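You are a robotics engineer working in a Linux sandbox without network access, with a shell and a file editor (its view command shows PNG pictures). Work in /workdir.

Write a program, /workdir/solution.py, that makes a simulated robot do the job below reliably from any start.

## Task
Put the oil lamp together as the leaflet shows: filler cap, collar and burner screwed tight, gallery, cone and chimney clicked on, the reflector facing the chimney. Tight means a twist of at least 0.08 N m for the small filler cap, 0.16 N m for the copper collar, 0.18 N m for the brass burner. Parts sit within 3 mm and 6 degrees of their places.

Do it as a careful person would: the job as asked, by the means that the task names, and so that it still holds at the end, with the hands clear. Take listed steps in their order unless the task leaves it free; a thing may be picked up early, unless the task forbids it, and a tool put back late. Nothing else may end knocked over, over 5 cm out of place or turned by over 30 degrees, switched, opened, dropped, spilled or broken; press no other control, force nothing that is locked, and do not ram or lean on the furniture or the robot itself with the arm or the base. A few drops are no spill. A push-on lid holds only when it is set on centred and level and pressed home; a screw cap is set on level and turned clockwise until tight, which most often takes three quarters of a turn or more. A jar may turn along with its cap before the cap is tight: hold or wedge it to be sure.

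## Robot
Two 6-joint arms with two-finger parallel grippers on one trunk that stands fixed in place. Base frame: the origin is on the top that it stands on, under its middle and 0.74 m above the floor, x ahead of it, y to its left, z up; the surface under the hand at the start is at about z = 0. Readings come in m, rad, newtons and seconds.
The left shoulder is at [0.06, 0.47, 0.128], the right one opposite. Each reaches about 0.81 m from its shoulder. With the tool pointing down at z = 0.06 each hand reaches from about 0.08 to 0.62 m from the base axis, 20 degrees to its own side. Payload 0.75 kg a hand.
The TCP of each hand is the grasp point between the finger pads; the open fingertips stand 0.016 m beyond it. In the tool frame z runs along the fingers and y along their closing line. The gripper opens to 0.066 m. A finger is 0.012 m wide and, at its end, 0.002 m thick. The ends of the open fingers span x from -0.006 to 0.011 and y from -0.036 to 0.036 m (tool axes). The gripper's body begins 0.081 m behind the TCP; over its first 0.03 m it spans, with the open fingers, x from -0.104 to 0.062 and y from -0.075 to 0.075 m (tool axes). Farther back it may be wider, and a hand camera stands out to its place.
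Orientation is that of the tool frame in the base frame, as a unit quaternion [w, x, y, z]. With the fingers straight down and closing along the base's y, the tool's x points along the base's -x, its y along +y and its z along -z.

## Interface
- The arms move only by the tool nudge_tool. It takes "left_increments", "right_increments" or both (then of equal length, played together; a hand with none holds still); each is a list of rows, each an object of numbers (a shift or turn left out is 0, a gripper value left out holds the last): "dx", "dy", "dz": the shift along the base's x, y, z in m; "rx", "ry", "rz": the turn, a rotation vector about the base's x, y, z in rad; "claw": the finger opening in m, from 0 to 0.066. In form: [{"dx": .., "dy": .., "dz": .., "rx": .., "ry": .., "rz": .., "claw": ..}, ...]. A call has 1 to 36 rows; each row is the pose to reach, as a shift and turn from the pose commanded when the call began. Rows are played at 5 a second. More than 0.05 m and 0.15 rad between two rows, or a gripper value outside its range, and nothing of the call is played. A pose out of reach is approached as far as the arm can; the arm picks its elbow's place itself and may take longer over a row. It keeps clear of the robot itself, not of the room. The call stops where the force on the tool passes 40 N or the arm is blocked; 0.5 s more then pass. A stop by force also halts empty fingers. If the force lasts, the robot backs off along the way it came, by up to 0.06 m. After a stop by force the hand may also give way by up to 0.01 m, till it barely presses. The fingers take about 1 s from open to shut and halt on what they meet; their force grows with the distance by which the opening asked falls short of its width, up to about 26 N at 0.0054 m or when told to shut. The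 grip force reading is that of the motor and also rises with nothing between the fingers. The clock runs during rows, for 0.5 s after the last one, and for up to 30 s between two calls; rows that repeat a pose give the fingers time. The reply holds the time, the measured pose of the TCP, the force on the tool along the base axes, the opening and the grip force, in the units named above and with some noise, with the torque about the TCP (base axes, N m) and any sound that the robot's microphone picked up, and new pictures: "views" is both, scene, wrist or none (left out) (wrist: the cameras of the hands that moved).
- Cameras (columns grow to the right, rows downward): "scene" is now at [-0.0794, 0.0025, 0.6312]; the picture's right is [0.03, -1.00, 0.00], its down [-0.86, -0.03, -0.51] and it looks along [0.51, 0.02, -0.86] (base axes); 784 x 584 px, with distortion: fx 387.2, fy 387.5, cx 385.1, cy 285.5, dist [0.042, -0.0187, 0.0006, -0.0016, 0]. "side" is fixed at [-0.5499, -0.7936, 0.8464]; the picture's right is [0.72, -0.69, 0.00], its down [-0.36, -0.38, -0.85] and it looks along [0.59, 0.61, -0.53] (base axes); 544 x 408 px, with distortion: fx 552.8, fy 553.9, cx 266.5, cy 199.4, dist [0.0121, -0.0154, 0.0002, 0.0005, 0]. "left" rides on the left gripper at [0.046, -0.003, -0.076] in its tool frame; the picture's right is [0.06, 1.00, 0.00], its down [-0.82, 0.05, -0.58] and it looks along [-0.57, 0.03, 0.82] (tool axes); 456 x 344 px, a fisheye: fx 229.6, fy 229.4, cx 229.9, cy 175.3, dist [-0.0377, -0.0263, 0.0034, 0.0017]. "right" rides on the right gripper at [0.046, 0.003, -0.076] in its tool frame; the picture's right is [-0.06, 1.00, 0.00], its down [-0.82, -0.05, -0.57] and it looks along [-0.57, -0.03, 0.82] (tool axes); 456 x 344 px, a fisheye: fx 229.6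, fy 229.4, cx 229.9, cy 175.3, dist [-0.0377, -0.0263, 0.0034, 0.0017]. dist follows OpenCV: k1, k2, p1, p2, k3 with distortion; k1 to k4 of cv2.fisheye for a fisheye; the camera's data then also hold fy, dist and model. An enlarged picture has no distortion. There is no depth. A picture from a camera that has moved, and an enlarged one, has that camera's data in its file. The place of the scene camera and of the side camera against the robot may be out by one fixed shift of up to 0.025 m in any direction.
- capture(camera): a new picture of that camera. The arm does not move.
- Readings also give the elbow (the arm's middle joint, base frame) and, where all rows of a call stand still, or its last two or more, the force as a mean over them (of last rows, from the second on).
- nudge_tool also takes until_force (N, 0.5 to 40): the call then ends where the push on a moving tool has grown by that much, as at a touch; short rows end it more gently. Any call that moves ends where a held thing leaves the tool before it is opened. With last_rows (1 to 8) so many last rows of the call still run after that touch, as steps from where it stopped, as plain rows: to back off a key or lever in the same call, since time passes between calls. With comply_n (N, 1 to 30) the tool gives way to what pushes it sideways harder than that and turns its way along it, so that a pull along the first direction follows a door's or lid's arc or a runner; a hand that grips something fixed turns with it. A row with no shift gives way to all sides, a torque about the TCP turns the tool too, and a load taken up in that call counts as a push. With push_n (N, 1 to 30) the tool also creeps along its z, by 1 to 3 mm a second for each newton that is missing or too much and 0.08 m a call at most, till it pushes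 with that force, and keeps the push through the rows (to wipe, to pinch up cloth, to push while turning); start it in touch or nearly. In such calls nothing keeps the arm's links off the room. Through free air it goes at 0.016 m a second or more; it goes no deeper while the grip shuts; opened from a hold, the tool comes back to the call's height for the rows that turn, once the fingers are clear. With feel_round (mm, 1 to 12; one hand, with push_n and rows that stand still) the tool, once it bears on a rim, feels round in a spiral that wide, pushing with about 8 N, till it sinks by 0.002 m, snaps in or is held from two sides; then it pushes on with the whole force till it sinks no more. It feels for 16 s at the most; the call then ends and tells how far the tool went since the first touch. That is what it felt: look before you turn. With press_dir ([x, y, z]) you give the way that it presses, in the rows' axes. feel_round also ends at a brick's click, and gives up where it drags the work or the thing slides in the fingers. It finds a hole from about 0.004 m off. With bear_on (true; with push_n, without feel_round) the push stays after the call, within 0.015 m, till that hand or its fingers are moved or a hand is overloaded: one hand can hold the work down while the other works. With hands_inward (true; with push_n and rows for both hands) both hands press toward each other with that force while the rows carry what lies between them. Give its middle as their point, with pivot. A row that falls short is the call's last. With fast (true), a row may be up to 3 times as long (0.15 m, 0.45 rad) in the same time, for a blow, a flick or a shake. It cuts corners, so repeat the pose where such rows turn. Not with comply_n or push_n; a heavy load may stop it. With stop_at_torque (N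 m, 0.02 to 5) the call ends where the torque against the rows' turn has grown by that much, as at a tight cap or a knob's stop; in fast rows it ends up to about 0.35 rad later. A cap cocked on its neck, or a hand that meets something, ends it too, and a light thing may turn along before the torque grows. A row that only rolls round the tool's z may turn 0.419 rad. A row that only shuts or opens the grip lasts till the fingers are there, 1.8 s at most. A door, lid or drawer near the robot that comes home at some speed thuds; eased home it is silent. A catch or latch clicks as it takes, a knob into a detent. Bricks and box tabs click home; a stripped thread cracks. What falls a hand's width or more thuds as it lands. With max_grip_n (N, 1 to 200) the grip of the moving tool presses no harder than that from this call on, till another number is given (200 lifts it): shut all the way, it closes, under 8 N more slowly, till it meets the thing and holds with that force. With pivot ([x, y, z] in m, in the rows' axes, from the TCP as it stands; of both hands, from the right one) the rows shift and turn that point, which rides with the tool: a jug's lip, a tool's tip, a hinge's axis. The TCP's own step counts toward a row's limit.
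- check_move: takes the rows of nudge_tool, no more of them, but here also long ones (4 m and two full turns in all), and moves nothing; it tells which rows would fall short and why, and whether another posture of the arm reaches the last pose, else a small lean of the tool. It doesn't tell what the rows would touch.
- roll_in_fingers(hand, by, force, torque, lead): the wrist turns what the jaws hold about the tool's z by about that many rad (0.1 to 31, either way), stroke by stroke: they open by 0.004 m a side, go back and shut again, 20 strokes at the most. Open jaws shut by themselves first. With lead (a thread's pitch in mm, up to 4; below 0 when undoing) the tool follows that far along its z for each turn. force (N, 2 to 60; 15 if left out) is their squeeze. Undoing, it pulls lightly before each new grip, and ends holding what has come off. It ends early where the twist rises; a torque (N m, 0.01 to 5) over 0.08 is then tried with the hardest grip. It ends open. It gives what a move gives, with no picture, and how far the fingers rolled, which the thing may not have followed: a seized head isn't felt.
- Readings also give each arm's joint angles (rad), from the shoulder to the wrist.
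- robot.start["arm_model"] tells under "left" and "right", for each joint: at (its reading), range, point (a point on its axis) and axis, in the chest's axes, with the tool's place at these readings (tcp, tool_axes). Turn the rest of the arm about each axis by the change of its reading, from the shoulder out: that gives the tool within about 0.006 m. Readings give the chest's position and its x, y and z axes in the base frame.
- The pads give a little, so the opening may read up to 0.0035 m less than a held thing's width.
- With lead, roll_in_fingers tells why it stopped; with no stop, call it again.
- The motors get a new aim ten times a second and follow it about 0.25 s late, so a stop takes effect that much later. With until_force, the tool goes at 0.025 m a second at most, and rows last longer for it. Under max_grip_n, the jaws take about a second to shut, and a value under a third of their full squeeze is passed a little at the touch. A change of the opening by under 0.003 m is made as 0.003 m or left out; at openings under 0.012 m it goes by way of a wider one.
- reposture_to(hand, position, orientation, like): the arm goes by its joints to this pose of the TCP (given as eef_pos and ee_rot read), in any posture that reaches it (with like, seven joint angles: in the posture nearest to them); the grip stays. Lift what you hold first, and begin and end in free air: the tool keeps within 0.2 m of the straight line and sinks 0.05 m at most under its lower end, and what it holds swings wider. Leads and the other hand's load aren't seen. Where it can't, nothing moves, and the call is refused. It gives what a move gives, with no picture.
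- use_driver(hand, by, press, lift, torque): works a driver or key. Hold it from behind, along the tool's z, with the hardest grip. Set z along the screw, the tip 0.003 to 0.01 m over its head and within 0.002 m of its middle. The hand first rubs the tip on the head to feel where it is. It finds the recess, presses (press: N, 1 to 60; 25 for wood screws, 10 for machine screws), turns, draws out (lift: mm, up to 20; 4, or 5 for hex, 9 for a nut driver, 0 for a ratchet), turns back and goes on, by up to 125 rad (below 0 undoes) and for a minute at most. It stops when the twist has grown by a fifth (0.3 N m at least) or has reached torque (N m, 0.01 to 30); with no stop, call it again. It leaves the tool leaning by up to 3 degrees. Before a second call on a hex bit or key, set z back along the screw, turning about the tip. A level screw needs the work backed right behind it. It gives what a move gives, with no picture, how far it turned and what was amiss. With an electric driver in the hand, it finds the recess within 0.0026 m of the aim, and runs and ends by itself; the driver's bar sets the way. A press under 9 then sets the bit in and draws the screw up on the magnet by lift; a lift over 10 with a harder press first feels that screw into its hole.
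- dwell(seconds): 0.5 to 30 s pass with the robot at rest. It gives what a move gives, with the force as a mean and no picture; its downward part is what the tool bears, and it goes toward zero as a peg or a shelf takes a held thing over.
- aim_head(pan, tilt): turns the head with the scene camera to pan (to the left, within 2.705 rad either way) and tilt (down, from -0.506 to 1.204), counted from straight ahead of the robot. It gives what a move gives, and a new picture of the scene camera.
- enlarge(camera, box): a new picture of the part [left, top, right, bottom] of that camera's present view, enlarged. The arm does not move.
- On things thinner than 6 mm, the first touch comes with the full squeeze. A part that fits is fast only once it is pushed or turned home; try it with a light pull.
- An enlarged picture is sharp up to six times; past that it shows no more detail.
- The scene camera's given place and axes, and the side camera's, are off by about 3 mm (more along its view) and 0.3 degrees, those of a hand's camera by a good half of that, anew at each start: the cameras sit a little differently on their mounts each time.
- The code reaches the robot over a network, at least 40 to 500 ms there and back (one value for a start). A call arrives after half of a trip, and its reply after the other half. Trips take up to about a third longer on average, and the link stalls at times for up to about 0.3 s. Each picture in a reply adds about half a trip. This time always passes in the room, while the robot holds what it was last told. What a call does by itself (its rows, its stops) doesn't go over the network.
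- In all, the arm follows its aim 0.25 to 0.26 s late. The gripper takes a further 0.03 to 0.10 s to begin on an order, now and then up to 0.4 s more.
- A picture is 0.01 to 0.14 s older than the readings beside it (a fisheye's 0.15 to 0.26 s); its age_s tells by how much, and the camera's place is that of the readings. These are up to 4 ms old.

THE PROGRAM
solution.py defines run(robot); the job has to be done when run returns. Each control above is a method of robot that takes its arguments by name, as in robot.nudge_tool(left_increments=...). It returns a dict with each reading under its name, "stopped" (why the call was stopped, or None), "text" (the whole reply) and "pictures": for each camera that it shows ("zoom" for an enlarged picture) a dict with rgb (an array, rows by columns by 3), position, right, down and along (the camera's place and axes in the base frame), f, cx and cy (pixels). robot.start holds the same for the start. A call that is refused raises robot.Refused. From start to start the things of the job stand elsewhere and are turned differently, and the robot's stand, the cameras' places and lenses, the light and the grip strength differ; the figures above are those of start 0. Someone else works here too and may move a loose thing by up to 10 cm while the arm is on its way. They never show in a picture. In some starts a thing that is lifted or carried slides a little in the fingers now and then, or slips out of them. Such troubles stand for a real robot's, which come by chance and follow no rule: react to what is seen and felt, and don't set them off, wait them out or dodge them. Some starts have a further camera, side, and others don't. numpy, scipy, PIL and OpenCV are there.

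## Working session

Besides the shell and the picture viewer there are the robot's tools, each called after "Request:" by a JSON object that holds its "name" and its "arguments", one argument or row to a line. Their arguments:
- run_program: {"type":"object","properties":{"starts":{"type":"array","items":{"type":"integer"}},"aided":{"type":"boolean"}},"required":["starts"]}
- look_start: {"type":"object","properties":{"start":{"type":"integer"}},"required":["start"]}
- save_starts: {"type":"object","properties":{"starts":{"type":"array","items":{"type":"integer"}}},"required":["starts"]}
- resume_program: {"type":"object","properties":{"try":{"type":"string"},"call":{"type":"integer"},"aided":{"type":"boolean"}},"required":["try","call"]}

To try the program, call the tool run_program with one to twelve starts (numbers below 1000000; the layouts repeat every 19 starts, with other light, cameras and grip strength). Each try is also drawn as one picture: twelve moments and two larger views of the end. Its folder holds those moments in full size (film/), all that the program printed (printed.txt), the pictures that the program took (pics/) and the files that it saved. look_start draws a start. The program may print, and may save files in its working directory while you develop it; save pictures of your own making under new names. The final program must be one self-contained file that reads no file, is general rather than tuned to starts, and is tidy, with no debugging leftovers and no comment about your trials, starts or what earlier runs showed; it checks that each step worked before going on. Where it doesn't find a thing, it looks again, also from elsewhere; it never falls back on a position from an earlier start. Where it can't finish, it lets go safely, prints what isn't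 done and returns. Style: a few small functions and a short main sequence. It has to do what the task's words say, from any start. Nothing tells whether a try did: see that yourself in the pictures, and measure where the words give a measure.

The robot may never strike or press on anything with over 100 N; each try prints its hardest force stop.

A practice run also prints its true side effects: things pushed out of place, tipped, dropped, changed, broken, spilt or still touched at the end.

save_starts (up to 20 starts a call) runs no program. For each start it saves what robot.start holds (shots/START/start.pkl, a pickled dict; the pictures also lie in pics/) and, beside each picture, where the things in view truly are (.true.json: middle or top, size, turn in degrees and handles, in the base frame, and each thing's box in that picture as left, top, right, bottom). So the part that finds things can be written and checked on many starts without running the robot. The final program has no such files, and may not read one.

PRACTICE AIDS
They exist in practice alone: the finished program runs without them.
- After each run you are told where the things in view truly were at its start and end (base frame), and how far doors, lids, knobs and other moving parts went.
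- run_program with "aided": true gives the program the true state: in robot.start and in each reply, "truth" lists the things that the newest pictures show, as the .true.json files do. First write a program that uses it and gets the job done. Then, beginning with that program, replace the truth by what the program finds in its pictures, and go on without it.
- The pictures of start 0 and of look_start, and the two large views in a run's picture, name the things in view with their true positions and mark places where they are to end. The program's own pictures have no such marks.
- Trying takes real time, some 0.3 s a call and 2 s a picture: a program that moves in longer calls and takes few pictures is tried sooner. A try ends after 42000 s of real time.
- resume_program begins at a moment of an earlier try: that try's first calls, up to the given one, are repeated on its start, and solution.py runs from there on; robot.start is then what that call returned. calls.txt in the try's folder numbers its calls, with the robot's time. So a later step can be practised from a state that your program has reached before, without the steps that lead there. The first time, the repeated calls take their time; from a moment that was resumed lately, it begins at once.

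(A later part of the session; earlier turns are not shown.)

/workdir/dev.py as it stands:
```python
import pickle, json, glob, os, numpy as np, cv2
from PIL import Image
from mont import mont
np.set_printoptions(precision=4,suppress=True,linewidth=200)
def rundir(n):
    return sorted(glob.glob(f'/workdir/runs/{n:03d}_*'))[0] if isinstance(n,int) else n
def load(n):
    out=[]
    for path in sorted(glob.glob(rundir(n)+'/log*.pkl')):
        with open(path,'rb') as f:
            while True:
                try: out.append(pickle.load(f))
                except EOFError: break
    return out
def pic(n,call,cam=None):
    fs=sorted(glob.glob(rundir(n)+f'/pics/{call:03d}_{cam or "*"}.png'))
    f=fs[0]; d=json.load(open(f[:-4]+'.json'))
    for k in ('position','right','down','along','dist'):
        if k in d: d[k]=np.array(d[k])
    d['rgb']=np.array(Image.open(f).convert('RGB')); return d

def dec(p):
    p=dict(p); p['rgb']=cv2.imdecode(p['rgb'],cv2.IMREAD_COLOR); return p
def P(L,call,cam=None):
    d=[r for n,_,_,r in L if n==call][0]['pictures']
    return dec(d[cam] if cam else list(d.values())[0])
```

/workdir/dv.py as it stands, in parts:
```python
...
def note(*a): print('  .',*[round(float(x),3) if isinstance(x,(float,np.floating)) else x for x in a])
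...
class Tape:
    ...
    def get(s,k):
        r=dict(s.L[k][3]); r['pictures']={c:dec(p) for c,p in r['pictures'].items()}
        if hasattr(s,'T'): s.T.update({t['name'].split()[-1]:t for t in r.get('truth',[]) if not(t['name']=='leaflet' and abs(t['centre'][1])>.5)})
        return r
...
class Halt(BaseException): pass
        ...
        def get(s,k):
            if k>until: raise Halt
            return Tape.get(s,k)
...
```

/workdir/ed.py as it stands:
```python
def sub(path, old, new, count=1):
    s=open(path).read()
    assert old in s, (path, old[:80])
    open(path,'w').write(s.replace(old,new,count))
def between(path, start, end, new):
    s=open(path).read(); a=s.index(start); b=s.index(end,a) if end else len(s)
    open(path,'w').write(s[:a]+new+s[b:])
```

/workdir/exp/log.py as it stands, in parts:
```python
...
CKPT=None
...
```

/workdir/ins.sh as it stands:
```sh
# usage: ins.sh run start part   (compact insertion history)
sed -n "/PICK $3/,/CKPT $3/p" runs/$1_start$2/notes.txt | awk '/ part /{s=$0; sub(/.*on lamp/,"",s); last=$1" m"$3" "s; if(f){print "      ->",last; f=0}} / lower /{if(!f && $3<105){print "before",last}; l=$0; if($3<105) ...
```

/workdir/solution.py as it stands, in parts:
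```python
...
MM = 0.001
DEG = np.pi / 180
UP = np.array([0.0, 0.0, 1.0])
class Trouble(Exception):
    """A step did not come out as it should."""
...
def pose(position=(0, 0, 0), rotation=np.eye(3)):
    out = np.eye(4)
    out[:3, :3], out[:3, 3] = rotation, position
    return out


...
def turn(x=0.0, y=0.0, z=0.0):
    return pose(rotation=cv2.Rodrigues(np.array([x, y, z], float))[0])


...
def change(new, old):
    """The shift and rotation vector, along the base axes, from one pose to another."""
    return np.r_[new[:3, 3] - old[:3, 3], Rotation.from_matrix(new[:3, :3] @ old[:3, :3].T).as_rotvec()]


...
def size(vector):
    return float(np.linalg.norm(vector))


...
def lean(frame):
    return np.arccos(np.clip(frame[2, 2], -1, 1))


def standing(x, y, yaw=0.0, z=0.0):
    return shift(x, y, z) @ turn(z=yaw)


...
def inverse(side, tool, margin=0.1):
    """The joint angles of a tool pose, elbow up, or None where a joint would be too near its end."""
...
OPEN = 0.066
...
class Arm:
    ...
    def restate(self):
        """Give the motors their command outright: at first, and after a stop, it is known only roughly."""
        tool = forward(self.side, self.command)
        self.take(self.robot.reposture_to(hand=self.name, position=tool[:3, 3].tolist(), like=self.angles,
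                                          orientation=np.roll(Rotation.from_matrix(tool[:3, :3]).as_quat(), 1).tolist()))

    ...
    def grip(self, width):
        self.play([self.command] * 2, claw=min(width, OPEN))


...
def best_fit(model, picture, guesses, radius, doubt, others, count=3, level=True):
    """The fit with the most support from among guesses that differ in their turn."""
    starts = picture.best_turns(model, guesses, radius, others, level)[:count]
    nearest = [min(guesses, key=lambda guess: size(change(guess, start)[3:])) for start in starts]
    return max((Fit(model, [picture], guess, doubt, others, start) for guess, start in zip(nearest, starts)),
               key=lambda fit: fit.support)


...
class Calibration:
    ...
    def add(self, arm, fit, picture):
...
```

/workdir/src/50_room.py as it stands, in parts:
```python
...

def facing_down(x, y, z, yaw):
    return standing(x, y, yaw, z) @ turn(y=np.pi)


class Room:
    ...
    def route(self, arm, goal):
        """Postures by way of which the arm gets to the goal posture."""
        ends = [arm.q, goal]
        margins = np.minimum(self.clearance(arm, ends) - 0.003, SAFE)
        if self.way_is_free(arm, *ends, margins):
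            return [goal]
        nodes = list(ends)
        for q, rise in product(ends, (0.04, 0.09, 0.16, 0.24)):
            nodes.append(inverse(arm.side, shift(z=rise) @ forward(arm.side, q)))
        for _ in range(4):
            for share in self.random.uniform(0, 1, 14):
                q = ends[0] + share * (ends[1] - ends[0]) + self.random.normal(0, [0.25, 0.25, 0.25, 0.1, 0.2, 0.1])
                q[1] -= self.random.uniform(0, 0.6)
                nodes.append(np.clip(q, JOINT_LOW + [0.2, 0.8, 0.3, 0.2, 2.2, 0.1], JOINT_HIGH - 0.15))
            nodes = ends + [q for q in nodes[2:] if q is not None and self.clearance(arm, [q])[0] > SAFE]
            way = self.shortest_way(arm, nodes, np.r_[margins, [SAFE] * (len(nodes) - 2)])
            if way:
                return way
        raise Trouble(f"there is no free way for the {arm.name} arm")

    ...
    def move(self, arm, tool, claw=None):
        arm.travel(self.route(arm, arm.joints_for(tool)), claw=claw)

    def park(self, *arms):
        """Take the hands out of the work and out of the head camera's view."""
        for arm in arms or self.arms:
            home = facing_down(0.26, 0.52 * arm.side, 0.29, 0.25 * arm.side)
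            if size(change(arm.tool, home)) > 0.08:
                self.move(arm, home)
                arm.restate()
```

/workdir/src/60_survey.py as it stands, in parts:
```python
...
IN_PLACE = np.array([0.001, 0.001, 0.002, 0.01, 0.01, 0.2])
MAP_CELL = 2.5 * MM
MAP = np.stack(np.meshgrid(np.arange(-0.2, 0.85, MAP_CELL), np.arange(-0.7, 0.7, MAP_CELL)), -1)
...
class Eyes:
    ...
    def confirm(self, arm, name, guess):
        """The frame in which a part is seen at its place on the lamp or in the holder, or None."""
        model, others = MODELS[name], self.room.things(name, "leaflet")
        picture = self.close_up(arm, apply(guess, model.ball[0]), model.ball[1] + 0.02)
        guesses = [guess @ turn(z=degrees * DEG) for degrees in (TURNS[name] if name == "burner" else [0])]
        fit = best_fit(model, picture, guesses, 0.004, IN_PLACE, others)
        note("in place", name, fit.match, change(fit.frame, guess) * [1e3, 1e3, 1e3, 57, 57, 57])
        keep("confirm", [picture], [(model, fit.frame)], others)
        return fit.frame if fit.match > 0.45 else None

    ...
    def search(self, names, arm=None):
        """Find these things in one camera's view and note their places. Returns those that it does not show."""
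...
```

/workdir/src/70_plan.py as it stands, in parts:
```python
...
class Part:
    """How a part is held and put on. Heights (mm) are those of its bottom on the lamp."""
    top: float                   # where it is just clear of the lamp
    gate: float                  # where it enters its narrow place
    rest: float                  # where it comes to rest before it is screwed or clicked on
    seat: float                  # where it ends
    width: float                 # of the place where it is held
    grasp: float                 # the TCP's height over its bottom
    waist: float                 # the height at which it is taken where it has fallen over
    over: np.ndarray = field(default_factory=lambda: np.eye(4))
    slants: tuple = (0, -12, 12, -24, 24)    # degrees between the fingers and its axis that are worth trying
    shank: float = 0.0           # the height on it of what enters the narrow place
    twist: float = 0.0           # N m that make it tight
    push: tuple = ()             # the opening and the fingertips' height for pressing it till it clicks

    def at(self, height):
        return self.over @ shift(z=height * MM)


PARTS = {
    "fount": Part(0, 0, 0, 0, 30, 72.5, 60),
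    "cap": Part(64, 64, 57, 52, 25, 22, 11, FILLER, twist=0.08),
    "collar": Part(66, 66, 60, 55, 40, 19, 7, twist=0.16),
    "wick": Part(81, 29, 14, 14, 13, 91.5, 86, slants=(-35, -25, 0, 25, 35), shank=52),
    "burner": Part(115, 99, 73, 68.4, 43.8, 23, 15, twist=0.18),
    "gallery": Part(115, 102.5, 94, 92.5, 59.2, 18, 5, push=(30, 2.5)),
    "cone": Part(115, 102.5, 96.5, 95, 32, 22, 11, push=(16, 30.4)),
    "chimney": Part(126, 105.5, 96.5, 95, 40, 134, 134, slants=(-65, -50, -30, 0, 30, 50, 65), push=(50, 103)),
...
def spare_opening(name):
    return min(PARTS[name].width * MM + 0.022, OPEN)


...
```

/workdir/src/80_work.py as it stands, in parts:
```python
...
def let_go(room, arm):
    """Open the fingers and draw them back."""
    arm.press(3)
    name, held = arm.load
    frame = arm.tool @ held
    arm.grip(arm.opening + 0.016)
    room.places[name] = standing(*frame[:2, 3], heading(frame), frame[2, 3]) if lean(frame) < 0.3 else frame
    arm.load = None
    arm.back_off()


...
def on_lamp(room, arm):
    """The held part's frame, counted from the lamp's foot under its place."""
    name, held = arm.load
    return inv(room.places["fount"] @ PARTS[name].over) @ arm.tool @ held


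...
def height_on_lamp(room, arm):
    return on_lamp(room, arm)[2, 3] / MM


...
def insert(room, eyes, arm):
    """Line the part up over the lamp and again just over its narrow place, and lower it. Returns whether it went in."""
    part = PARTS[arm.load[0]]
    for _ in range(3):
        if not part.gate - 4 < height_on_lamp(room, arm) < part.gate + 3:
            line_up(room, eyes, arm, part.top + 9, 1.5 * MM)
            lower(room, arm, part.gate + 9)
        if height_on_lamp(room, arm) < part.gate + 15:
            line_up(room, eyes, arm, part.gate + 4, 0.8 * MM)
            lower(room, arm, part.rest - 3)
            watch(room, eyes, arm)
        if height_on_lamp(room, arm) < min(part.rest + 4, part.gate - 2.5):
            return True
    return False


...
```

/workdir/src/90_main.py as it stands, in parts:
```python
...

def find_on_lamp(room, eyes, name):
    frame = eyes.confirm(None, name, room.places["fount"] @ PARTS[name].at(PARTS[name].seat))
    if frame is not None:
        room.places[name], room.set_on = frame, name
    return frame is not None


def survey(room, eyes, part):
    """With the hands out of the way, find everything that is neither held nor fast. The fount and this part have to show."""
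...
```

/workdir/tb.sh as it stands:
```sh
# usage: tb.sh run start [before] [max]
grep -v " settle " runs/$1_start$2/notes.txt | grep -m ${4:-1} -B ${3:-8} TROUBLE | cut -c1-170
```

View /workdir/v/a.jpg

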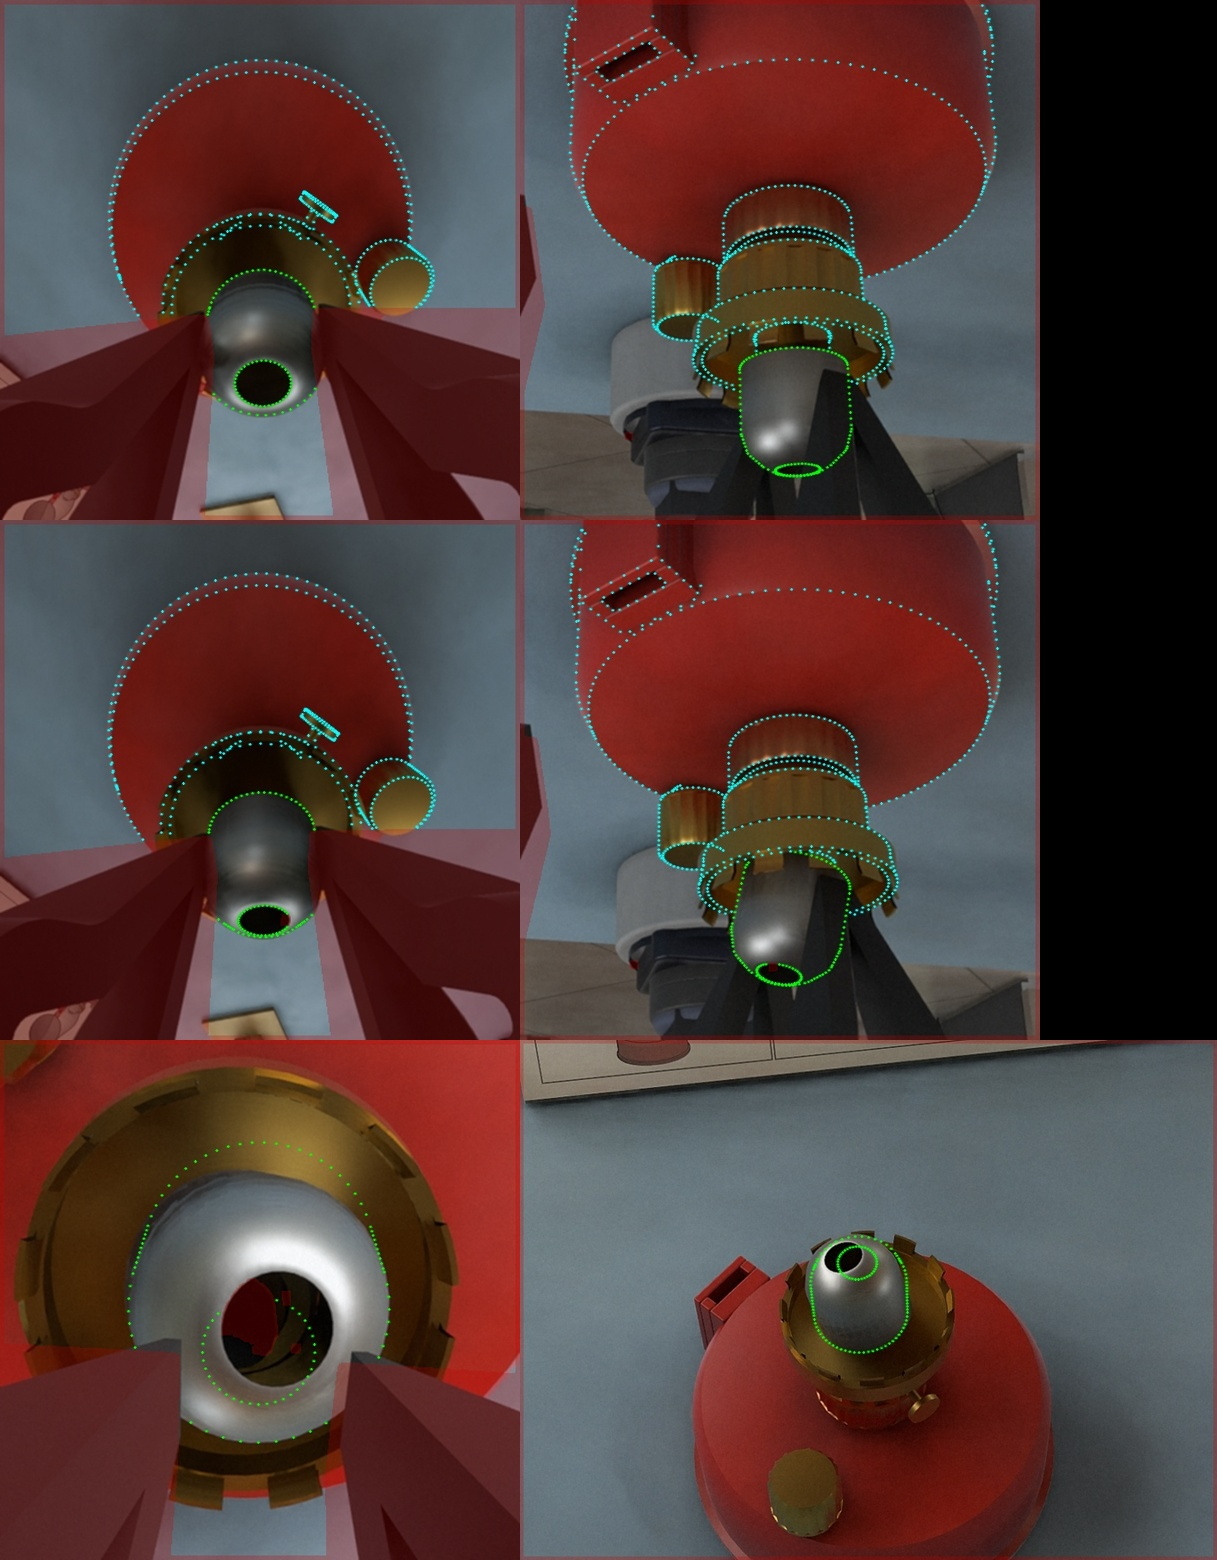

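```bash
cd /workdir && cat > t26.py <<'E'
import re,glob,sys,collections
D=collections.defaultdict(list)
for f in sorted(sum((glob.glob(f'runs/{r}_*/notes.txt') for r in sys.argv[1:]),[])):
    name=None; last=None; n=0; prev=False
    for l in open(f):
        if ' PICK ' in l: name=l.split()[2]
        if ' lower ' in l: prev=True
        m=re.search(r' part .*on lamp \[(.*)\] (\S+)',l)
        if m: last=[float(x) for x in m[1].split()]+[float(m[2])]; n+=1
        if ' CKPT ' in l and name and last: D[name].append(f"{last[2]:.1f}/{last[3]:.0f}°/{n}"); last=None; n=0
for k,v in D.items(): print(k,' '.join(v))
E
python t26.py 048 050 051; sh tb.sh 051 116 6; sh tb.sh 051 127 6 3;  sh tb.sh 051 129 4
```

```text
cap 56.2/1°/4 56.4/1°/4 56.4/1°/5 56.2/0°/4 56.3/1°/5 56.2/1°/4 57.0/5°/4 56.3/0°/5 56.2/0°/4 56.6/1°/4 57.1/5°/4 56.4/1°/4 56.1/0°/5 56.4/2°/4 56.1/1°/4 56.3/0°/4 57.6/1°/4 56.3/1°/6 56.1/1°/8 56.7/1°/4 56.4/1°/4 56.2/0°/4 56.5/1°/4 57.7/2°/5
collar 59.5/1°/4 59.4/1°/6 59.6/0°/4 59.5/0°/7 59.6/1°/4 59.5/1°/4 59.4/1°/4 59.7/1°/4 59.6/1°/4 59.6/1°/4 59.6/1°/4 59.6/1°/4 59.4/0°/4 62.0/11°/4 59.5/0°/4 59.6/0°/4 59.6/1°/6 59.4/0°/4 59.4/1°/4 59.5/1°/4 59.7/1°/4 59.5/1°/4 59.6/0°/4 59.7/1°/4
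wick 14.2/0°/5 15.6/1°/6 14.2/1°/6 14.1/2°/6 14.3/0°/5 14.2/0°/5 14.1/1°/6 14.3/2°/5 14.1/1°/5 13.9/1°/20 14.1/1°/5 14.1/2°/6 14.2/1°/5 14.2/1°/6 14.2/1°/5 14.1/0°/4 14.3/1°/10 14.0/1°/4 14.3/1°/6 14.1/1°/4 14.1/1°/5 14.1/1°/6 13.8/0°/13 14.2/0°/4
burner 73.0/1°/4 73.0/1°/4 74.2/2°/4 72.7/0°/8 73.0/1°/4 72.8/0°/5 75.8/8°/4 72.7/0°/5 72.8/0°/8 72.7/0°/4 72.8/1°/5 72.7/0°/5 73.9/2°/4 72.9/0°/5 72.6/0°/6 73.8/4°/4 73.0/0°/4 73.1/1°/8 72.7/0°/6 72.9/0°/4 73.0/0°/4 73.0/0°/4 72.8/0°/4 72.8/1°/4
gallery 93.4/1°/4 93.8/0°/6 94.3/1°/4 94.2/1°/4 93.7/1°/4 94.0/0°/5 93.5/1°/4 94.0/1°/4 93.8/1°/4 93.4/2°/5 94.2/0°/5 93.6/1°/4 93.7/1°/4 93.9/0°/6 94.0/1°/4 93.9/0°/4 93.7/1°/4 94.0/0°/4 93.4/1°/4 93.7/1°/5 93.7/1°/4 93.8/0°/7 93.8/1°/5 93.7/1°/4
cone 96.5/0°/4 96.6/0°/4 97.0/1°/4 95.8/0°/4 96.7/1°/4 96.7/0°/5 96.5/0°/4 96.7/0°/5 96.8/2°/4 96.6/1°/4 96.5/1°/4 96.5/1°/5 96.9/0°/4 96.8/1°/4 97.0/0°/5 96.4/0°/4 96.4/0°/4 96.3/0°/4 96.9/0°/5 96.9/1°/4 96.5/0°/5 96.5/1°/6 96.6/0°/7
chimney 96.1/1°/10 100.0/3°/67 97.0/2°/53 98.1/1°/19 96.2/1°/47 96.9/0°/5 97.2/1°/4 97.2/1°/6 96.6/1°/5 97.3/0°/31 97.0/0°/32 96.6/0°/4 97.3/0°/13 97.3/0°/19 97.1/0°/9 96.7/0°/7 97.2/1°/7 97.4/1°/11 97.4/0°/9 96.4/0°/6 97.2/0°/18 96.3/0°/5
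reflector 14.9/2°/4 14.7/2°/4 14.5/1°/4 14.4/1°/4 15.1/0°/5 15.0/0°/5 15.0/0°/4 15.1/0°/4 14.7/0°/4 15.2/0°/4 14.9/1°/5 14.9/1°/6 15.1/0°/6 15.0/1°/4 14.9/0°/5 15.1/0°/4 15.1/0°/4 14.9/0°/4 15.0/0°/4 15.3/0°/4 14.8/0°/4
#212   seen cone 0.8943 True [ 307.07 -135.55    0.08] -0.0117 0.0221 [61]
#212 missing []
#213 in place cap 0.79 [-0.15 -0.08  0.07 -0.13  0.29  0.03]
#213 CKPT cap
#213 PICK collar left 0.0
#215 locate collar 0.0519 [14.19  6.02  0.29 -0.05  0.11 -0.01]
#215 TROUBLE collar the collar is not where it was
#316 HOLD 0.8814 [-0.64  0.02  0.09 -0.05 -0.39 -0.04]
#318 LOOKOUTS 218 [(np.float64(-0.96), -50), (np.float64(-1.11), -148)]
#321   lamp right 0.9176 [ 0.07  0.72  0.4   0.23 -0.06 -0.13]
#324   lamp right 0.887 [ 1.1   2.02  0.61 -0.15 -0.22  0.2 ]
#324   part 0.6576 moved [ 0.77  0.68 -0.51 -0.26  0.07  0.02] on lamp [  0.85   0.72 112.9 ] 0.9524
#327   lamp right 0.8529 [ 0.98  1.85  0.65 -0.17 -0.18  0.35]
#327 TROUBLE wick there is no free way for the right arm
--
#341   seen burner 0.9045 True [300.42 -24.71  -0.16] -127.165 0.0883 [190]
#342   seen cone 0.8333 True [  75.37 -180.17    0.05] 0.0018 0.0189 [52]
#342 missing []
#343 HOLD 0.9273 [-0.89 -0.76  0.64  0.28  0.06  0.2 ]
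#345 LOOKOUTS 205 [(np.float64(-1.14), -147), (np.float64(-0.92), -58)]
#348   lamp right 0.922 [ 0.59  1.17  0.54  0.3  -0.28 -0.13]
#348 TROUBLE wick there is no free way for the right arm
--
#449   seen cone 0.8182 True [  75.36 -180.16    0.06] 0.0043 0.0122 [51]
#449 missing []
#450 in place wick 0.8944 [ 0.66 -0.48  0.43 -0.11 -0.62 -0.64]
#450 CKPT wick
#450 PICK burner right 0.0
#452 locate burner 0.3426 [15.05 15.05 -0.66  0.37 -0.22 31.13]
#452 TROUBLE burner the burner is not where it was
#209 locate collar 0.8354 [-0.09 -0.07  0.01  0.13  0.02  0.06]
#211 at grasp [ 0.38 -0.81  1.14] [-0.1 -0.6  2. ]
#212 grip collar 0.0385
#213 !! {'stopped': 'stopped in row 9 (left hand): the held thing left the tool; the commanded pose is now the measured one'}
#213 TROUBLE collar the left hand was stopped: stopped in row 9 (left hand): the held thing left the tool; the commanded pose is now the measured one
```

```bash
cd /workdir && for s in 114 115 119 122 127; do echo == $s; grep 'PICK chimney' runs/051_start$s/notes.txt; sh ins.sh 051 $s chimney; done; cat src/40_vision.py
```

```text
== 114
#612 PICK chimney right 65.0
before #662 m0.7175 [ -0.45 -0.13 109.35] 0.6465
 -> #669 m0.6596 [ -0.56 0.83 104.78] 0.6283
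before #693 m0.7238 [ -3.85 1.56 104.48] 1.9695
 -> #699 m0.716 [ -4. 1.54 103.91] 3.5785
before #717 m0.716 [ 0.24 0.22 109.11] 0.3793
 -> #724 m0.7019 [ 0.59 0.59 104.27] 3.9226
before #766 m0.7786 [ -0.51 0.26 109.37] 0.3484
 -> #773 m0.7648 [-0.2 1.04 97.33] 0.1994
#778 press slant 10.0
#790 !! {'heard': 'snap'}
== 115
#606 PICK chimney right 65.0
before #655 m0.6301 [ 0.21 0.34 111.22] 0.8444
 -> #662 m0.696 [ 0.22 -1.7 104.8 ] 1.9575
before #676 m0.6444 [ -0.03 -0.68 109.79] 0.4141
 -> #683 m0.7453 [-0.72 -0.38 97.08] 0.4351
#688 press slant 0.0
#700 !! {'heard': 'snap'}
== 119
#660 PICK chimney right 80.0
before #707 m0.6488 [ -0.07 0.14 109.72] 0.2102
 -> #714 m0.6449 [ -0.79 -0.68 105.47] 1.0359
before #723 m0.6533 [ -0.08 -0.28 109.59] 1.0854
 -> #730 m0.6351 [ -0.13 -0.43 105.29] 0.3372
before #752 m0.6345 [ -0.21 0.5 109.76] 0.2527
 -> #759 m0.6908 [-0.88 1.83 97.4 ] 1.0169
#764 press slant 10.0
#775 !! {'heard': 'snap'}
== 122
#593 PICK chimney right 65.0
before #640 m0.629 [ 0.01 -0.17 109.24] 0.1162
 -> #647 m0.595 [ -1.38 0.07 105.31] 1.437
before #660 m0.7023 [ 0.16 0.31 110.02] 0.2185
 -> #667 m0.5257 [ 0.74 -0.52 97.44] 0.1886
#672 press slant 0.0
#685 !! {'heard': 'snap'}
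== 127
#707 PICK chimney right 80.0
before #755 m0.6772 [ -0.21 0.68 110.45] 0.4946
 -> #762 m0.6443 [ -0.07 -1.14 105.06] 0.9462
before #783 m0.6434 [ -0.05 0.82 109.24] 0.7053
 -> #790 m0.651 [ -0.64 -1.7 104.97] 1.5016
before #799 m0.6221 [ -0.47 0.1 107.26] 0.1954
 -> #805 m0.6471 [ -1.5 0.79 105.84] 1.1752
before #843 m0.7382 [ 0.49 -0.08 110.8 ] 0.1821
 -> #850 m0.7156 [-0.49 1.11 97.15] 0.2482
#855 press slant 0.0
#868 !! {'heard': 'snap'}


# ---------------------------------------------------------------- fitting shapes to pictures

def camera_frame(data):
    return pose(data["position"], np.stack([data["right"], data["down"], data["along"]], 1))


def project(data, frame, points):
    x, y, z = np.moveaxis(apply(inv(frame), points), -1, 0)
    k = data.get("dist")
    if data.get("model") == "fisheye":
        r = np.hypot(x, y) + 1e-12
        t = np.minimum(np.arctan2(r, z), 1.3)
        scale = t * (1 + k[0] * t ** 2 + k[1] * t ** 4 + k[2] * t ** 6 + k[3] * t ** 8) / r
    else:
        z = np.maximum(z, 0.005)
        r2 = np.minimum((x * x + y * y) / z ** 2, 2.0)
        scale = (1 if k is None else 1 + k[0] * r2 + k[1] * r2 ** 2) / z
    return np.stack([data["cx"] + data["f"] * x * scale, data["cy"] + data.get("fy", data["f"]) * y * scale], -1)


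class Picture:
    """A picture, the true frame of its camera, and convex bodies in front of everything else."""

    def __init__(self, data, frame, in_front=()):
        self.data, self.frame = data, frame
        self.image = cv2.GaussianBlur(data["rgb"].astype(np.float32), (0, 0), 0.8)
        self.free = np.zeros(self.image.shape[:2], np.uint8)
        self.free[4:-4, 4:-4] = cv2.erode((self.image.max(2) > 3).astype(np.uint8), np.ones((7, 7)))[4:-4, 4:-4]
        for corners in in_front:
            outline = cv2.convexHull(np.clip(self.project(corners), -3e3, 3e3).astype(np.int32))
            cv2.fillConvexPoly(self.free, outline, 0)
            cv2.polylines(self.free, [outline], True, 0, 5)

    @property
    def eye(self):
        return self.frame[:3, 3]

    def project(self, points):
        return project(self.data, self.frame, points)

    def shows(self, pixels):
        x, y = np.clip(np.round(pixels).astype(int), 0, np.array(self.free.shape[::-1]) - 1).T
        return self.free[y, x] > 0

    def pixel_size(self, point):
        return 1e-4 / size(self.project(point + 1e-4 * self.frame[:3, 0]) - self.project(point))

    def lines(self, model, frame, others=()):
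        """The model's edge points in view, in its own frame, with their tangents."""
        eye = apply(inv(frame), self.eye)
        points, tangents, shows = model.edges(eye)
        shows &= self.shows(self.project(apply(frame, points)))
        points, tangents = points[shows], tangents[shows]
        way = (eye - points) / np.linalg.norm(eye - points, axis=1)[:, None]
        rays = points[:, None] + way[:, None] * np.geomspace(0.7 * MM, max(0.07, 1.5 * model.ball[1]), 40)[:, None]
        clear = model.distance(rays, 0).min(1, initial=1) > -0.2 * MM
        rays = points[:, None] + way[:, None] * np.arange(0.002, min(size(eye), 0.25), 0.003)[:, None]
        for other, place in others:
            clear &= other.distance(apply(inv(place) @ frame, rays), 2 * MM).min(1, initial=1) > 1 * MM
        return points[clear], tangents[clear]

    def pixels_and_normals(self, points, tangents):
        pixels = self.project(points)
        along = self.project(points + 1e-4 * tangents) - pixels
        return pixels, along[:, ::-1] * [-1, 1] / (np.linalg.norm(along, axis=1)[:, None] + 1e-12)

    def nearest_edges(self, pixels, normals, reach):
        """How far along each normal the best edge lies, and its contrast."""
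        steps = np.arange(-reach - 2, reach + 3)
        beside = np.array([-1.5, 0, 1.5])[:, None, None] * (normals[:, ::-1] * [-1, 1])[:, None, None]
        spots = (pixels[:, None, None] + steps[:, None] * normals[:, None, None] + beside).astype(np.float32)
        colours = cv2.remap(self.image, spots.reshape(-1, len(steps), 2), None, cv2.INTER_LINEAR,
                            borderMode=cv2.BORDER_REPLICATE).reshape(len(pixels), 3, -1, 3).mean(1)
        slope = np.linalg.norm(colours[:, 2:] - colours[:, :-2], axis=2)
        before, here, after = slope[:, :-2], slope[:, 1:-1], slope[:, 2:]
        contrast = np.where((here >= before) & (here > after), here / (colours[:, 2:-2].mean(2) + 30), 0)
        best = np.arange(len(pixels)), (np.sqrt(contrast) * np.exp(-1.4 * (steps[2:-2] / reach) ** 2)).argmax(1)
        peak = 0.5 * (before - after)[best] / np.minimum((before - 2 * here + after)[best], -1e-6)
        return steps[2:-2][best[1]] + np.clip(peak, -0.5, 0.5), contrast[best]

    @cached_property
    def edge_maps(self):
        """Edge strength for each of twelve directions of the normal."""
        smooth = cv2.GaussianBlur(self.image, (0, 0), 1.0)
        scale = 8 * 0.04 * (smooth.mean(2, keepdims=True) + 30)
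        gx, gy = cv2.Sobel(smooth, -1, 1, 0) / scale, cv2.Sobel(smooth, -1, 0, 1) / scale
        xx, xy, yy = (gx * gx).sum(2), (gx * gy).sum(2), (gy * gy).sum(2)
        slopes = [np.sqrt(np.abs(xx * np.cos(a) ** 2 + xy * np.sin(2 * a) + yy * np.sin(a) ** 2))
                  for a in np.arange(12) * np.pi / 12]
        strengths = [np.tanh(np.maximum(slopes[k] - 0.7 * slopes[k - 6], 0)) * self.free for k in range(12)]
        return [cv2.GaussianBlur(strength.astype(np.float32), (0, 0), 1.5) for strength in strengths]

    def slide(self, model, frame, radius, others=(), level=True):
        """Slide the model, level or across the view, by up to radius metres. Returns its best frame and the score."""
        points, tangents = self.lines(model, frame, others)
        if len(points) < 15:
            return frame, 0.0
        middle = apply(frame, points.mean(0))
        reach = int(min(radius / self.pixel_size(middle), 150)) + 1
        pixels, normals = self.pixels_and_normals(apply(frame, points), tangents @ frame[:3, :3].T)
        maps = [np.pad(edge_map, reach) for edge_map in self.edge_maps]
        bins = np.round(np.arctan2(normals[:, 1], normals[:, 0]) / np.pi * 12).astype(int) % 12
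        score = sum(maps[k][y:y + 2 * reach + 1, x:x + 2 * reach + 1]
                    for k, (x, y) in zip(bins, np.round(pixels).astype(int))) - 0.2 * len(points)
        offset = np.array(np.unravel_index(score.argmax(), score.shape))[::-1] - reach
        ways = np.eye(3)[:2] if level else np.linalg.svd([middle - self.eye])[2][1:]
        slopes = (self.project(middle + 1e-4 * ways) - self.project(middle)).T / 1e-4
        return pose(np.linalg.solve(slopes, offset) @ ways) @ frame, float(score.max())

    def best_turns(self, model, frames, radius, others, level):
        """Slide the model from each of these frames. Returns the best results that are turned unlike one another."""
        found = []
        for frame, _ in sorted((self.slide(model, frame, radius, others, level) for frame in frames), key=lambda tried: -tried[1]):
            if all(size(change(frame, better)[3:]) > (0.4 if level else 0.05) for better in found):
                found.append(frame)
        return found


def best_fit(model, picture, guesses, radius, doubt, others, count=3, level=True):
    """The fit with the most support from among guesses that differ in their turn."""
    starts = picture.best_turns(model, guesses, radius, others, level)[:count]
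    nearest = [min(guesses, key=lambda guess: size(change(guess, start)[3:])) for start in starts]
    return max((Fit(model, [picture], guess, doubt, others, start) for guess, start in zip(nearest, starts)),
               key=lambda fit: fit.support)


class Fit:
    """Pull a model onto the edges of some pictures.

    doubt holds how far (m) and how much (rad) it may be from the guess, along and about the base axes.
    """

    def __init__(self, model, pictures, guess, doubt, others=(), start=None, reaches=(14, 11, 8, 6, 4, 3, 3)):
        self.frame = guess if start is None else start
        prior = np.diag(1 / np.asarray(doubt) ** 2)
        for reach in reaches:
            self.information, pull, matches = np.zeros((6, 6)), np.zeros(6), [np.zeros(0, bool)]
            for picture in pictures:
                points, tangents = picture.lines(model, self.frame, others)
                if len(points):
                    slopes, offsets, contrast = self.measure(picture, points, tangents, reach)
                    spread = max(0.5, reach / 4)
                    weights = np.clip((contrast - 0.03) / 0.1, 0, 1) / (spread ** 2 + offsets ** 2) / 3
                    self.information += slopes.T @ (slopes * weights[:, None])
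                    pull += slopes.T @ (weights * offsets)
                    matches.append((np.abs(offsets) < 1.2) & (contrast > 0.04))
            pull -= prior @ change(self.frame, guess)
            self.frame = changed(self.frame, np.linalg.solve(self.information + prior, pull))
        matches = np.concatenate(matches)
        self.match = matches.sum() / max(len(matches), 40)
        self.support = matches.sum() - 0.4 * len(matches)

    def measure(self, picture, points, tangents, reach):
        points = apply(self.frame, points)
        pixels, normals = picture.pixels_and_normals(points, tangents @ self.frame[:3, :3].T)
        moves = np.stack([((picture.project(points + 1e-4 * axis) - pixels) * normals).sum(1) / 1e-4
                          for axis in np.eye(3)], 1)
        slopes = np.hstack([moves, np.cross(points - self.frame[:3, 3], moves)])
        return slopes, *picture.nearest_edges(pixels, normals, reach)
```

```bash
cd /workdir && for n in cap collar wick burner gallery cone chimney reflector; do echo -n "$n: "; cat runs/0{48,50,51}_*/notes.txt | grep "in place $n" | awk '{printf "%.2f ", $5}'; echo; done; sed -n 60,120p dv.py; grep -n '' runs/051_start120/calls.txt | sed -n '650,672p' | cut -c1-100
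```

```text
cap: 0.81 0.83 0.79 0.81 0.82 0.82 0.78 0.82 0.80 0.79 0.78 0.81 0.84 0.79 0.80 0.75 0.79 0.83 0.81 0.79 0.79 0.85 0.75 0.78 
collar: 0.88 0.89 0.90 0.90 0.88 0.86 0.90 0.89 0.84 0.86 0.91 0.92 0.92 0.89 0.91 0.85 0.86 0.87 0.87 0.88 0.88 0.84 0.87 0.85 
wick: 0.89 0.88 0.89 0.86 0.90 0.89 0.88 0.88 0.84 0.89 0.88 0.88 0.83 0.87 0.85 0.89 0.83 0.78 0.88 0.85 0.86 0.83 0.89 0.86 
burner: 0.89 0.94 0.89 0.86 0.91 0.89 0.89 0.87 0.91 0.93 0.92 0.91 0.91 0.88 0.89 0.87 0.93 0.89 0.86 0.91 0.92 0.88 0.86 0.90 0.92 0.91 
gallery: 0.76 0.72 0.73 0.73 0.74 0.72 0.76 0.74 0.80 0.73 0.76 0.69 0.72 0.77 0.72 0.77 0.77 0.70 0.76 0.75 0.76 0.74 0.78 0.73 
cone: 1.00 0.99 0.98 1.00 0.98 1.00 0.98 0.99 1.00 1.00 1.00 0.99 0.99 0.98 0.99 1.00 1.00 1.00 0.99 0.44 0.46 0.47 0.48 1.00 1.00 1.00 0.99 
chimney: 0.81 0.66 0.70 0.69 0.78 0.82 0.73 0.84 0.60 0.79 0.83 0.70 0.72 0.68 0.82 0.70 0.64 0.65 0.62 0.65 0.84 0.82 
reflector: 0.71 0.79 0.66 0.06 0.06 0.09 0.28 0.09 0.17 0.06 0.06 0.10 0.41 0.15 0.62 0.70 0.68 0.72 0.60 0.65 0.73 0.65 0.56 0.73 0.62 0.73 0.68 0.60 0.74 0.55 0.71 0.63 
    def capture(s,camera): return {'pictures':{'scene':s.pic}}
    def enlarge(s,camera,box):
        d=dict(s.pic); k=784/(box[2]-box[0]); z=dict(d,f=d['f']*k,cx=(d['cx']-box[0]+.5)*k-.5,cy=(d['cy']-box[1]+.5)*k-.5,fy=d['fy']*k)
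        z['rgb']=cv2.resize(d['rgb'][box[1]:box[3],box[0]:box[2]],None,fx=k,fy=k,interpolation=cv2.INTER_CUBIC)
        return {'pictures':{'zoom':z}}
def replay(run,k=3):
    r=Replay(load(run),k); room=Room(r)
    for a in room.arms: a.take(r.last)
    return r,room,Eyes(room)
CEN={'fount':(0,.0047,0),'leaflet':(0,.093,0),'chimney':(0,0,.075),'reflector':(0,-.0045,.09)}
def cmp(T,room):
    for n,f in room.places.items():
        if n in T and n not in('wick','reflector'):
            t=T[n]; print(n,np.round((apply(f,CEN.get(n,(0,0,0)))[:2]-t['centre'][:2])*1000).astype(int),round(wrap(heading(f)-t['yaw']*DEG)/DEG) if n in('fount','leaflet','holder') else '',end='; ')
    print()
class Tape:
    """plays a log back, whatever is asked"""
    class Refused(Exception): pass
    def __init__(s,run,k=0):
        s.L=load(run); s.L=[s.L[0]]*(s.L[1][0]-1)+s.L; s.n=k; s.start=s.get(0); s.T={}
    def get(s,k):
        r=dict(s.L[k][3]); r['pictures']={c:dec(p) for c,p in r['pictures'].items()}
        if hasattr(s,'T'): s.T.update({t['name'].split()[-1]:t for t in r.get('truth',[]) if not(t['name']=='leaflet' and abs(t['centre'][1])>.5)})
        return r
    def __getattr__(s,name):
        if name=='T': raise AttributeError
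        def call(**kw):
            s.n+=1
            if s.n>=len(s.L) or s.L[s.n][1]!=name: raise EOFError(f'tape differs at {s.n}: {name}')
            return s.get(s.n)
        return call
TR=pickle.load(open('/workdir/truth0.pkl','rb'))
def layout(s,chim=0.):
    global _R
    if '_R' not in globals(): _R=Replay(load('runs/021_start11'),3)
    room=Room(_R)
    for a in room.arms: a.take(_R.last)
    for n,t in TR[s].items():
        if n in('wick','reflector'): continue
        room.places[n]=tframe(t)@inv(pose(CEN.get(n,(0,0,0)))) if n!='chimney' else standing(*t['centre'][:2],chim)@LAID_OUT["chimney"][0]
    room.places.update({p:room.places['holder']@IN_HOLDER[p] for p in IN_HOLDER})
    return room
def keep(*a): pass
class Halt(BaseException): pass
def rerun(run,ck,until):
    """replays a try from a checkpoint with the code that ran then; returns its globals, room and eyes at call until"""
    import base64,os
    G={'__name__':'sol'}; src=open(f'{run}/solution.py').read() if os.path.exists(f'{run}/solution.py') else open(f'/workdir/hist/{run.split("/")[-1][:3]}.py').read()
    src=src.replace("open('notes.txt','w')","open('/tmp/notes.txt','w')")
    import types,sys; M=types.ModuleType('sol'); sys.modules['sol']=M; G=M.__dict__; exec(compile(src,'sol','exec'),G); G['keep']=lambda *a:None; G['ckpt']=lambda *a,**k:None
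    b=open(f'{run}/ck_{ck}.pkl','rb').read(); G['CKPT']=base64.b64encode(b)
    class T(Tape):
        def get(s,k):
            if k>until: raise Halt
            return Tape.get(s,k)
    r=T(run,pickle.loads(b)['n']); r.T={'x':0} if 'truth' in r.start else {}; G['_robot'][0]=r; G['tr']=lambda *a:None
    room,eyes,_=G['restore'](r)
    for a in room.arms: a.take([x for n,_,_,x in r.L if n<=r.n and 'left_eef_pos' in x][-1])
    try:
        if not room.mounted and ck=='calib': G['keep_trying'](room,eyes,G['set_out'],'fount'); G['tr'](r)
        for name in list(G['PARTS'])[1:]:
650:650 1563.8 s nudge_tool
651:651 1567.0 s nudge_tool
652:652 1568.5 s nudge_tool
653:653 1571.0 s nudge_tool
654:654 1572.1 s reposture_to
655:655 1573.6 s nudge_tool
656:656 1576.3 s nudge_tool
657:657 1577.4 s reposture_to
658:658 1582.4 s nudge_tool
659:659 1583.5 s reposture_to
660:660 1584.0 s capture
661:661 1584.7 s enlarge
662:662 1594.0 s enlarge
663:663 1596.0 s enlarge
664:664 1597.1 s enlarge
665:665 1598.0 s capture
666:666 1598.7 s enlarge
667:667 1600.1 s enlarge
668:668 1601.4 s enlarge
669:669 1602.7 s enlarge
670:670 1608.7 s nudge_tool
671:671 1609.1 s enlarge
672:672 1610.6 s reposture_to
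```

```bash
cd /workdir && for f in $(grep -l 'left the tool' runs/*/notes.txt runs/*/printed.txt | sed 's/printed.txt/notes.txt/' | sort -u); do echo == $f; grep -v ' settle ' $f | grep -B4 -m1 'left the tool' | cut -c1-130; done 2>&1 | head -70
```

```text
== runs/008_start11/notes.txt
grep: runs/008_start11/notes.txt: No such file or directory
== runs/037_start0/notes.txt
#662 locate chimney 0.6726 [ 0.25  1.85  0.19 -0.83  0.14 -0.72]
#665 locate chimney 0.5735 [-0.5   0.5   0.1   0.34 -0.06 -0.26]
#669 at grasp [-1.18 -2.69 -3.86]
#670 grip chimney 0.0396
#671 !! {'stopped': 'stopped in row 14 (right hand): the held thing left the tool; the commanded pose is now the measured one'}
== runs/039_start0/notes.txt
#727 15 p [220.43 -18.67 212.13] F [0.23 0.4  8.74] M [ 0.01  0.01 -0.03] op 0.0509 q6 -0.098
#728 20 p [221.54 -18.76 209.7 ] F [ 0.02 -0.11 16.79] M [-0.03  0.03  0.01] op 0.0516 q6 -0.098
#729 !! {'heard': 'snap'}
#729 24 p [220.41 -20.38 206.73] F [-0.11  0.81 27.22] M [-0.21  0.03 -0.03] op 0.0528 q6 -0.098
#731 !! {'stopped': 'stopped in row 5 (right hand): the held thing left the tool; the commanded pose is now the measured one'}
== runs/042_start5/notes.txt
#201 locate collar 0.8352 [-3.63  2.02 -0.45  0.52  0.36 -0.02]
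#204 locate collar 0.8313 [-0.12 -0.38  0.57 -0.08  0.12  0.07]
#207 at grasp [0.3  0.34 0.39]
#208 grip collar 0.036
#210 !! {'stopped': 'stopped in row 5 (left hand): the held thing left the tool; the commanded pose is now the measured one'}
== runs/048_start33/notes.txt
#888 TROUBLE reflector the lamp is not where it was
#897   seen fount 0.7815 True [295.62   7.96   0.41] -41.1437 0.095 [375]
#898   seen holder 0.5665 True [410.52 239.72  -0.01] -83.1248 0.0177 [39]
#898 missing []
#899 !! {'stopped': 'stopped in row 13 (left hand): the held thing left the tool; the commanded pose is now the measured one', '
== runs/051_start129/notes.txt
#207 locate collar 0.856 [ 1.6   2.73 -0.55  0.69 -0.56  0.03]
#209 locate collar 0.8354 [-0.09 -0.07  0.01  0.13  0.02  0.06]
#211 at grasp [ 0.38 -0.81  1.14] [-0.1 -0.6  2. ]
#212 grip collar 0.0385
#213 !! {'stopped': 'stopped in row 9 (left hand): the held thing left the tool; the commanded pose is now the measured one'}
```

```bash
cd /workdir && python - <<'E'
from dv import *
for run,k in (('runs/037_start0',671),('runs/042_start5',210),('runs/048_start33',899),('runs/051_start129',213)):
    L=load(run); print(run)
    for n,name,kw,r in L:
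        if k-3<=n<=k and name=='nudge_tool':
            h='left' if 'left_increments' in kw else 'right'
            print('  ',n,h,len(kw[h+'_increments']),r['time_s'],r[h+'_eef_pos'],r[h+'_opening'],r.get('heard'))
E
grep -v ' settle ' runs/051_start129/notes.txt | sed -n '/TROUBLE collar/,/HOLD/p' | cut -c1-150; grep 'grip reflector' runs/048_start33/notes.txt; grep -E '^(87[0-9]|899) ' runs/048_start33/calls.txt | tr '\n' ' '
```

```text
runs/037_start0
   668 right 5 1325.7 [0.3239, -0.2169, 0.0302] 0.0619 None
   669 right 5 1327.5 [0.3236, -0.2173, 0.03] 0.0619 None
   670 right 2 1329.5 [0.324, -0.221, 0.0291] 0.0396 None
   671 right 14 1333.4 [0.3241, -0.2207, 0.0794] 0.0058 None
runs/042_start5
runs/048_start33
   899 left 32 1958.2 [0.3705, 0.452, 0.2632] 0.0 thud, thud
runs/051_start129
   210 left 9 499.5 [0.0028, 0.2368, 0.0364] 0.0623 None
   211 left 5 501.3 [0.0031, 0.2377, 0.0171] 0.0623 None
   212 left 2 503.0 [0.0033, 0.2376, 0.0171] 0.0385 None
   213 left 13 505.4 [0.0024, 0.2373, 0.0497] 0.0 None
#213 TROUBLE collar the left hand was stopped: stopped in row 9 (left hand): the held thing left the tool; the commanded pose is now the measured one
#219   seen fount 0.8464 True [173.59  37.73   0.1 ] -43.7811 0.0773 [250]
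#220   seen holder 0.7787 True [307.78 324.62   0.51] -64.7657 0.2323 [234]
#221   seen chimney 0.8123 True [ 405.52 -254.06   46.9 ] -77.1375 99.8364 [134]
#222   seen gallery 0.7885 True [ 139.68 -206.87    0.1 ] 0.0015 0.0305 [88]
#223   seen burner 0.856 True [275.65 -49.03  -0.26] 81.8324 0.1516 [174]
#224   seen cone 0.824 True [ 290.76 -219.53    0.08] -0.0098 0.0445 [53]
#225   seen collar 0.8905 True [  2.2  237.56   0.07] -0.0021 0.1095 [139, 13, -7, -20]
#225 missing []
#225 PICK collar left 0.0
#227 locate collar 0.861 [ 1.47  2.57 -0.29  0.6  -0.52  0.03]
#229 locate collar 0.8211 [-0.03 -0.21 -0.08  0.09 -0.01  0.03]
#232 at grasp [0.04 0.1  0.05] [-0.7 -0.1  2. ]
#233 grip collar 0.0385
#235 HOLD 0.9333 [ 0.32 -0.55 -0.02 -0.12 -0.2   0.01]
#882 grip reflector 0.0046
870 1876.8 s reposture_to 871 1877.0 s capture 872 1877.4 s enlarge 873 1886.8 s enlarge 874 1887.7 s enlarge 875 1892.6 s nudge_tool 876 1892.8 s enlarge 877 1895.9 s nudge_tool 878 1898.8 s nudge_tool 879 1899.0 s enlarge 899 1958.2 s nudge_tool 
```

```bash
cd /workdir && cat > e1.py <<'E'
from ed import *
sub('src/60_survey.py','''        """The frame in which a part is seen at its place on the lamp or in the holder, or None."""''','''        """The frame in which a part is seen, straight or askew, at its place on the lamp or in the holder, or None."""''')
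sub('src/60_survey.py','''        note("in place", name''','''        if fit.match < 0.6:
            raised = pose(guess[:3, 3] + 0.004 * UP, fit.frame[:3, :3])
            tilted = [raised @ turn(0.2 * np.cos(angle), 0.2 * np.sin(angle)) for angle in np.arange(8) * np.pi / 4]
            askew = best_fit(model, picture, tilted, 0.004, ASKEW, others, level=False)
            note("askew", fit.match, askew.match)
            fit = askew if askew.match > max(fit.match + 0.15, 0.55) else fit
        note("in place", name''')
sub('src/60_survey.py','''MAP_CELL =''','''ASKEW = np.array([0.002, 0.002, 0.002, 0.1, 0.1, 0.2])
MAP_CELL =''')
sub('src/90_main.py','''def find_on_lamp(room, eyes, name):
''','''def find_on_lamp(room, eyes, name):
    """Look for the part at its place. One that sits askew does not count as set on, and so is picked up again."""
''')
sub('src/90_main.py','''room.places[name], room.set_on = frame, name
''','''room.places[name], room.set_on = frame, name if lean(frame) < 5 * DEG else None
''')
sub('src/80_work.py','''        if height_on_lamp(room, arm) < min(part.rest + 4, part.gate - 2.5):''','''        if height_on_lamp(room, arm) < min(part.rest + 4, part.gate - 3) and lean(on_lamp(room, arm)) < 4 * DEG:''')
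sub('src/70_plan.py','''    shank: float''','''    spare: float = 22.0          # how much wider than it the fingers open
    shank: float''')
sub('src/70_plan.py','''32, 22, 11, push=''','''32, 22, 11, spare=13, push=''')
sub('src/70_plan.py','''min(PARTS[name].width * MM + 0.022, OPEN)''','''min((PARTS[name].width + PARTS[name].spare) * MM, OPEN)''')
sub('src/80_work.py','''    arm.grip(arm.opening + 0.016)
    room.places[name] =''','''    arm.grip(min(arm.opening + 0.016, spare_opening(name)))
    room.places[name] =''')
sub('src/50_room.py','''def facing_down(x, y, z, yaw):
    return standing(x, y, yaw, z) @ turn(y=np.pi)
''','''def home(arm):
    """The tool pose in which the hand is out of the work and out of the head camera's view."""
    return standing(0.26, 0.52 * arm.side, 0.25 * arm.side, 0.29) @ turn(y=np.pi)
''')
between('src/50_room.py','''        """Take the hands out of the work and''',None,'''        for arm in arms or self.arms:
            if size(change(arm.tool, home(arm))) > 0.08:
                self.move(arm, home(arm))
                arm.restate()
''')
sub('src/50_room.py','''        nodes = list(ends)
''','''        nodes = ends + [inverse(arm.side, home(arm))]
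''')
E
python e1.py; grep -n facing_down src/*.py exp/e20.py dv.py t24.py; cat > exp/e30.py <<'E'
def before(room,eyes,name):
    if name=='cone' and not room.upset:
        room.set_on='cone'; room.upset.add('cone'); survey(room,eyes,'cone')
    if name=='chimney': raise Trouble('stop')
E
cat exp/e20.py >> exp/e30.py; sh mk.sh e30 runs/051_start120/ck_gallery.pkl; cp solution.py hist/052.py
```

```text
resume at call 595
```

Request:
{"name": "resume_program", "arguments": {
  "try": "051_start120",
  "call": 659
}}

```text
start 120: the program ran to its end; ended at 1836 s after 93 calls; force stops 0; side effects: none; picture: runs/052_start120/film.png
truly, at the start (base frame, m): lamp fount middle [0.233, 0.065, 0.033], turned 15.0 degrees; lamp wick middle [0.346, 0.35, 0.056], turned -96.0 degrees; tin reflector middle [0.332, 0.277, 0.097], turned -96.0 degrees; small filler cap middle [0.084, 0.061, 0.01], turned -68.0 degrees; copper collar middle [0.08, 0.236, 0.013], turned 4.0 degrees; brass burner middle [0.12, -0.168, 0.017], turned -132.0 degrees; pronged gallery middle [0.223, -0.139, 0.007], turned -116.0 degrees; flame cone middle [0.312, -0.082, 0.016], turned 87.0 degrees; glass chimney middle [0.33, -0.318, 0.034], turned -85.0 degrees; leaflet middle [0.514, -0.014, 0.133], turned -82.0 degrees; wick holder middle [0.341, 0.304, 0.023], turned -96.0 degrees
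truly, at the end (base frame, m): lamp fount middle [0.228, 0.028, 0.033], turned -40.0 degrees; lamp wick middle [0.225, 0.026, 0.064], turned -165.0 degrees; tin reflector middle [0.331, 0.277, 0.097], turned -96.0 degrees; small filler cap middle [0.178, 0.046, 0.062], turned 155.0 degrees; copper collar middle [0.225, 0.025, 0.068], turned 34.0 degrees; brass burner middle [0.22, 0.021, 0.085], turned -144.0 degrees; pronged gallery middle [0.225, 0.025, 0.099], turned -85.0 degrees; flame cone middle [0.225, 0.025, 0.111], turned 124.0 degrees; glass chimney middle [0.33, -0.318, 0.034], turned -85.0 degrees; wick holder middle [0.341, 0.304, 0.023], turned -96.0 degrees; leaflet middle [0.48, -0.781, 0.133], turned 0.0 degrees
GAVE UP stop
```

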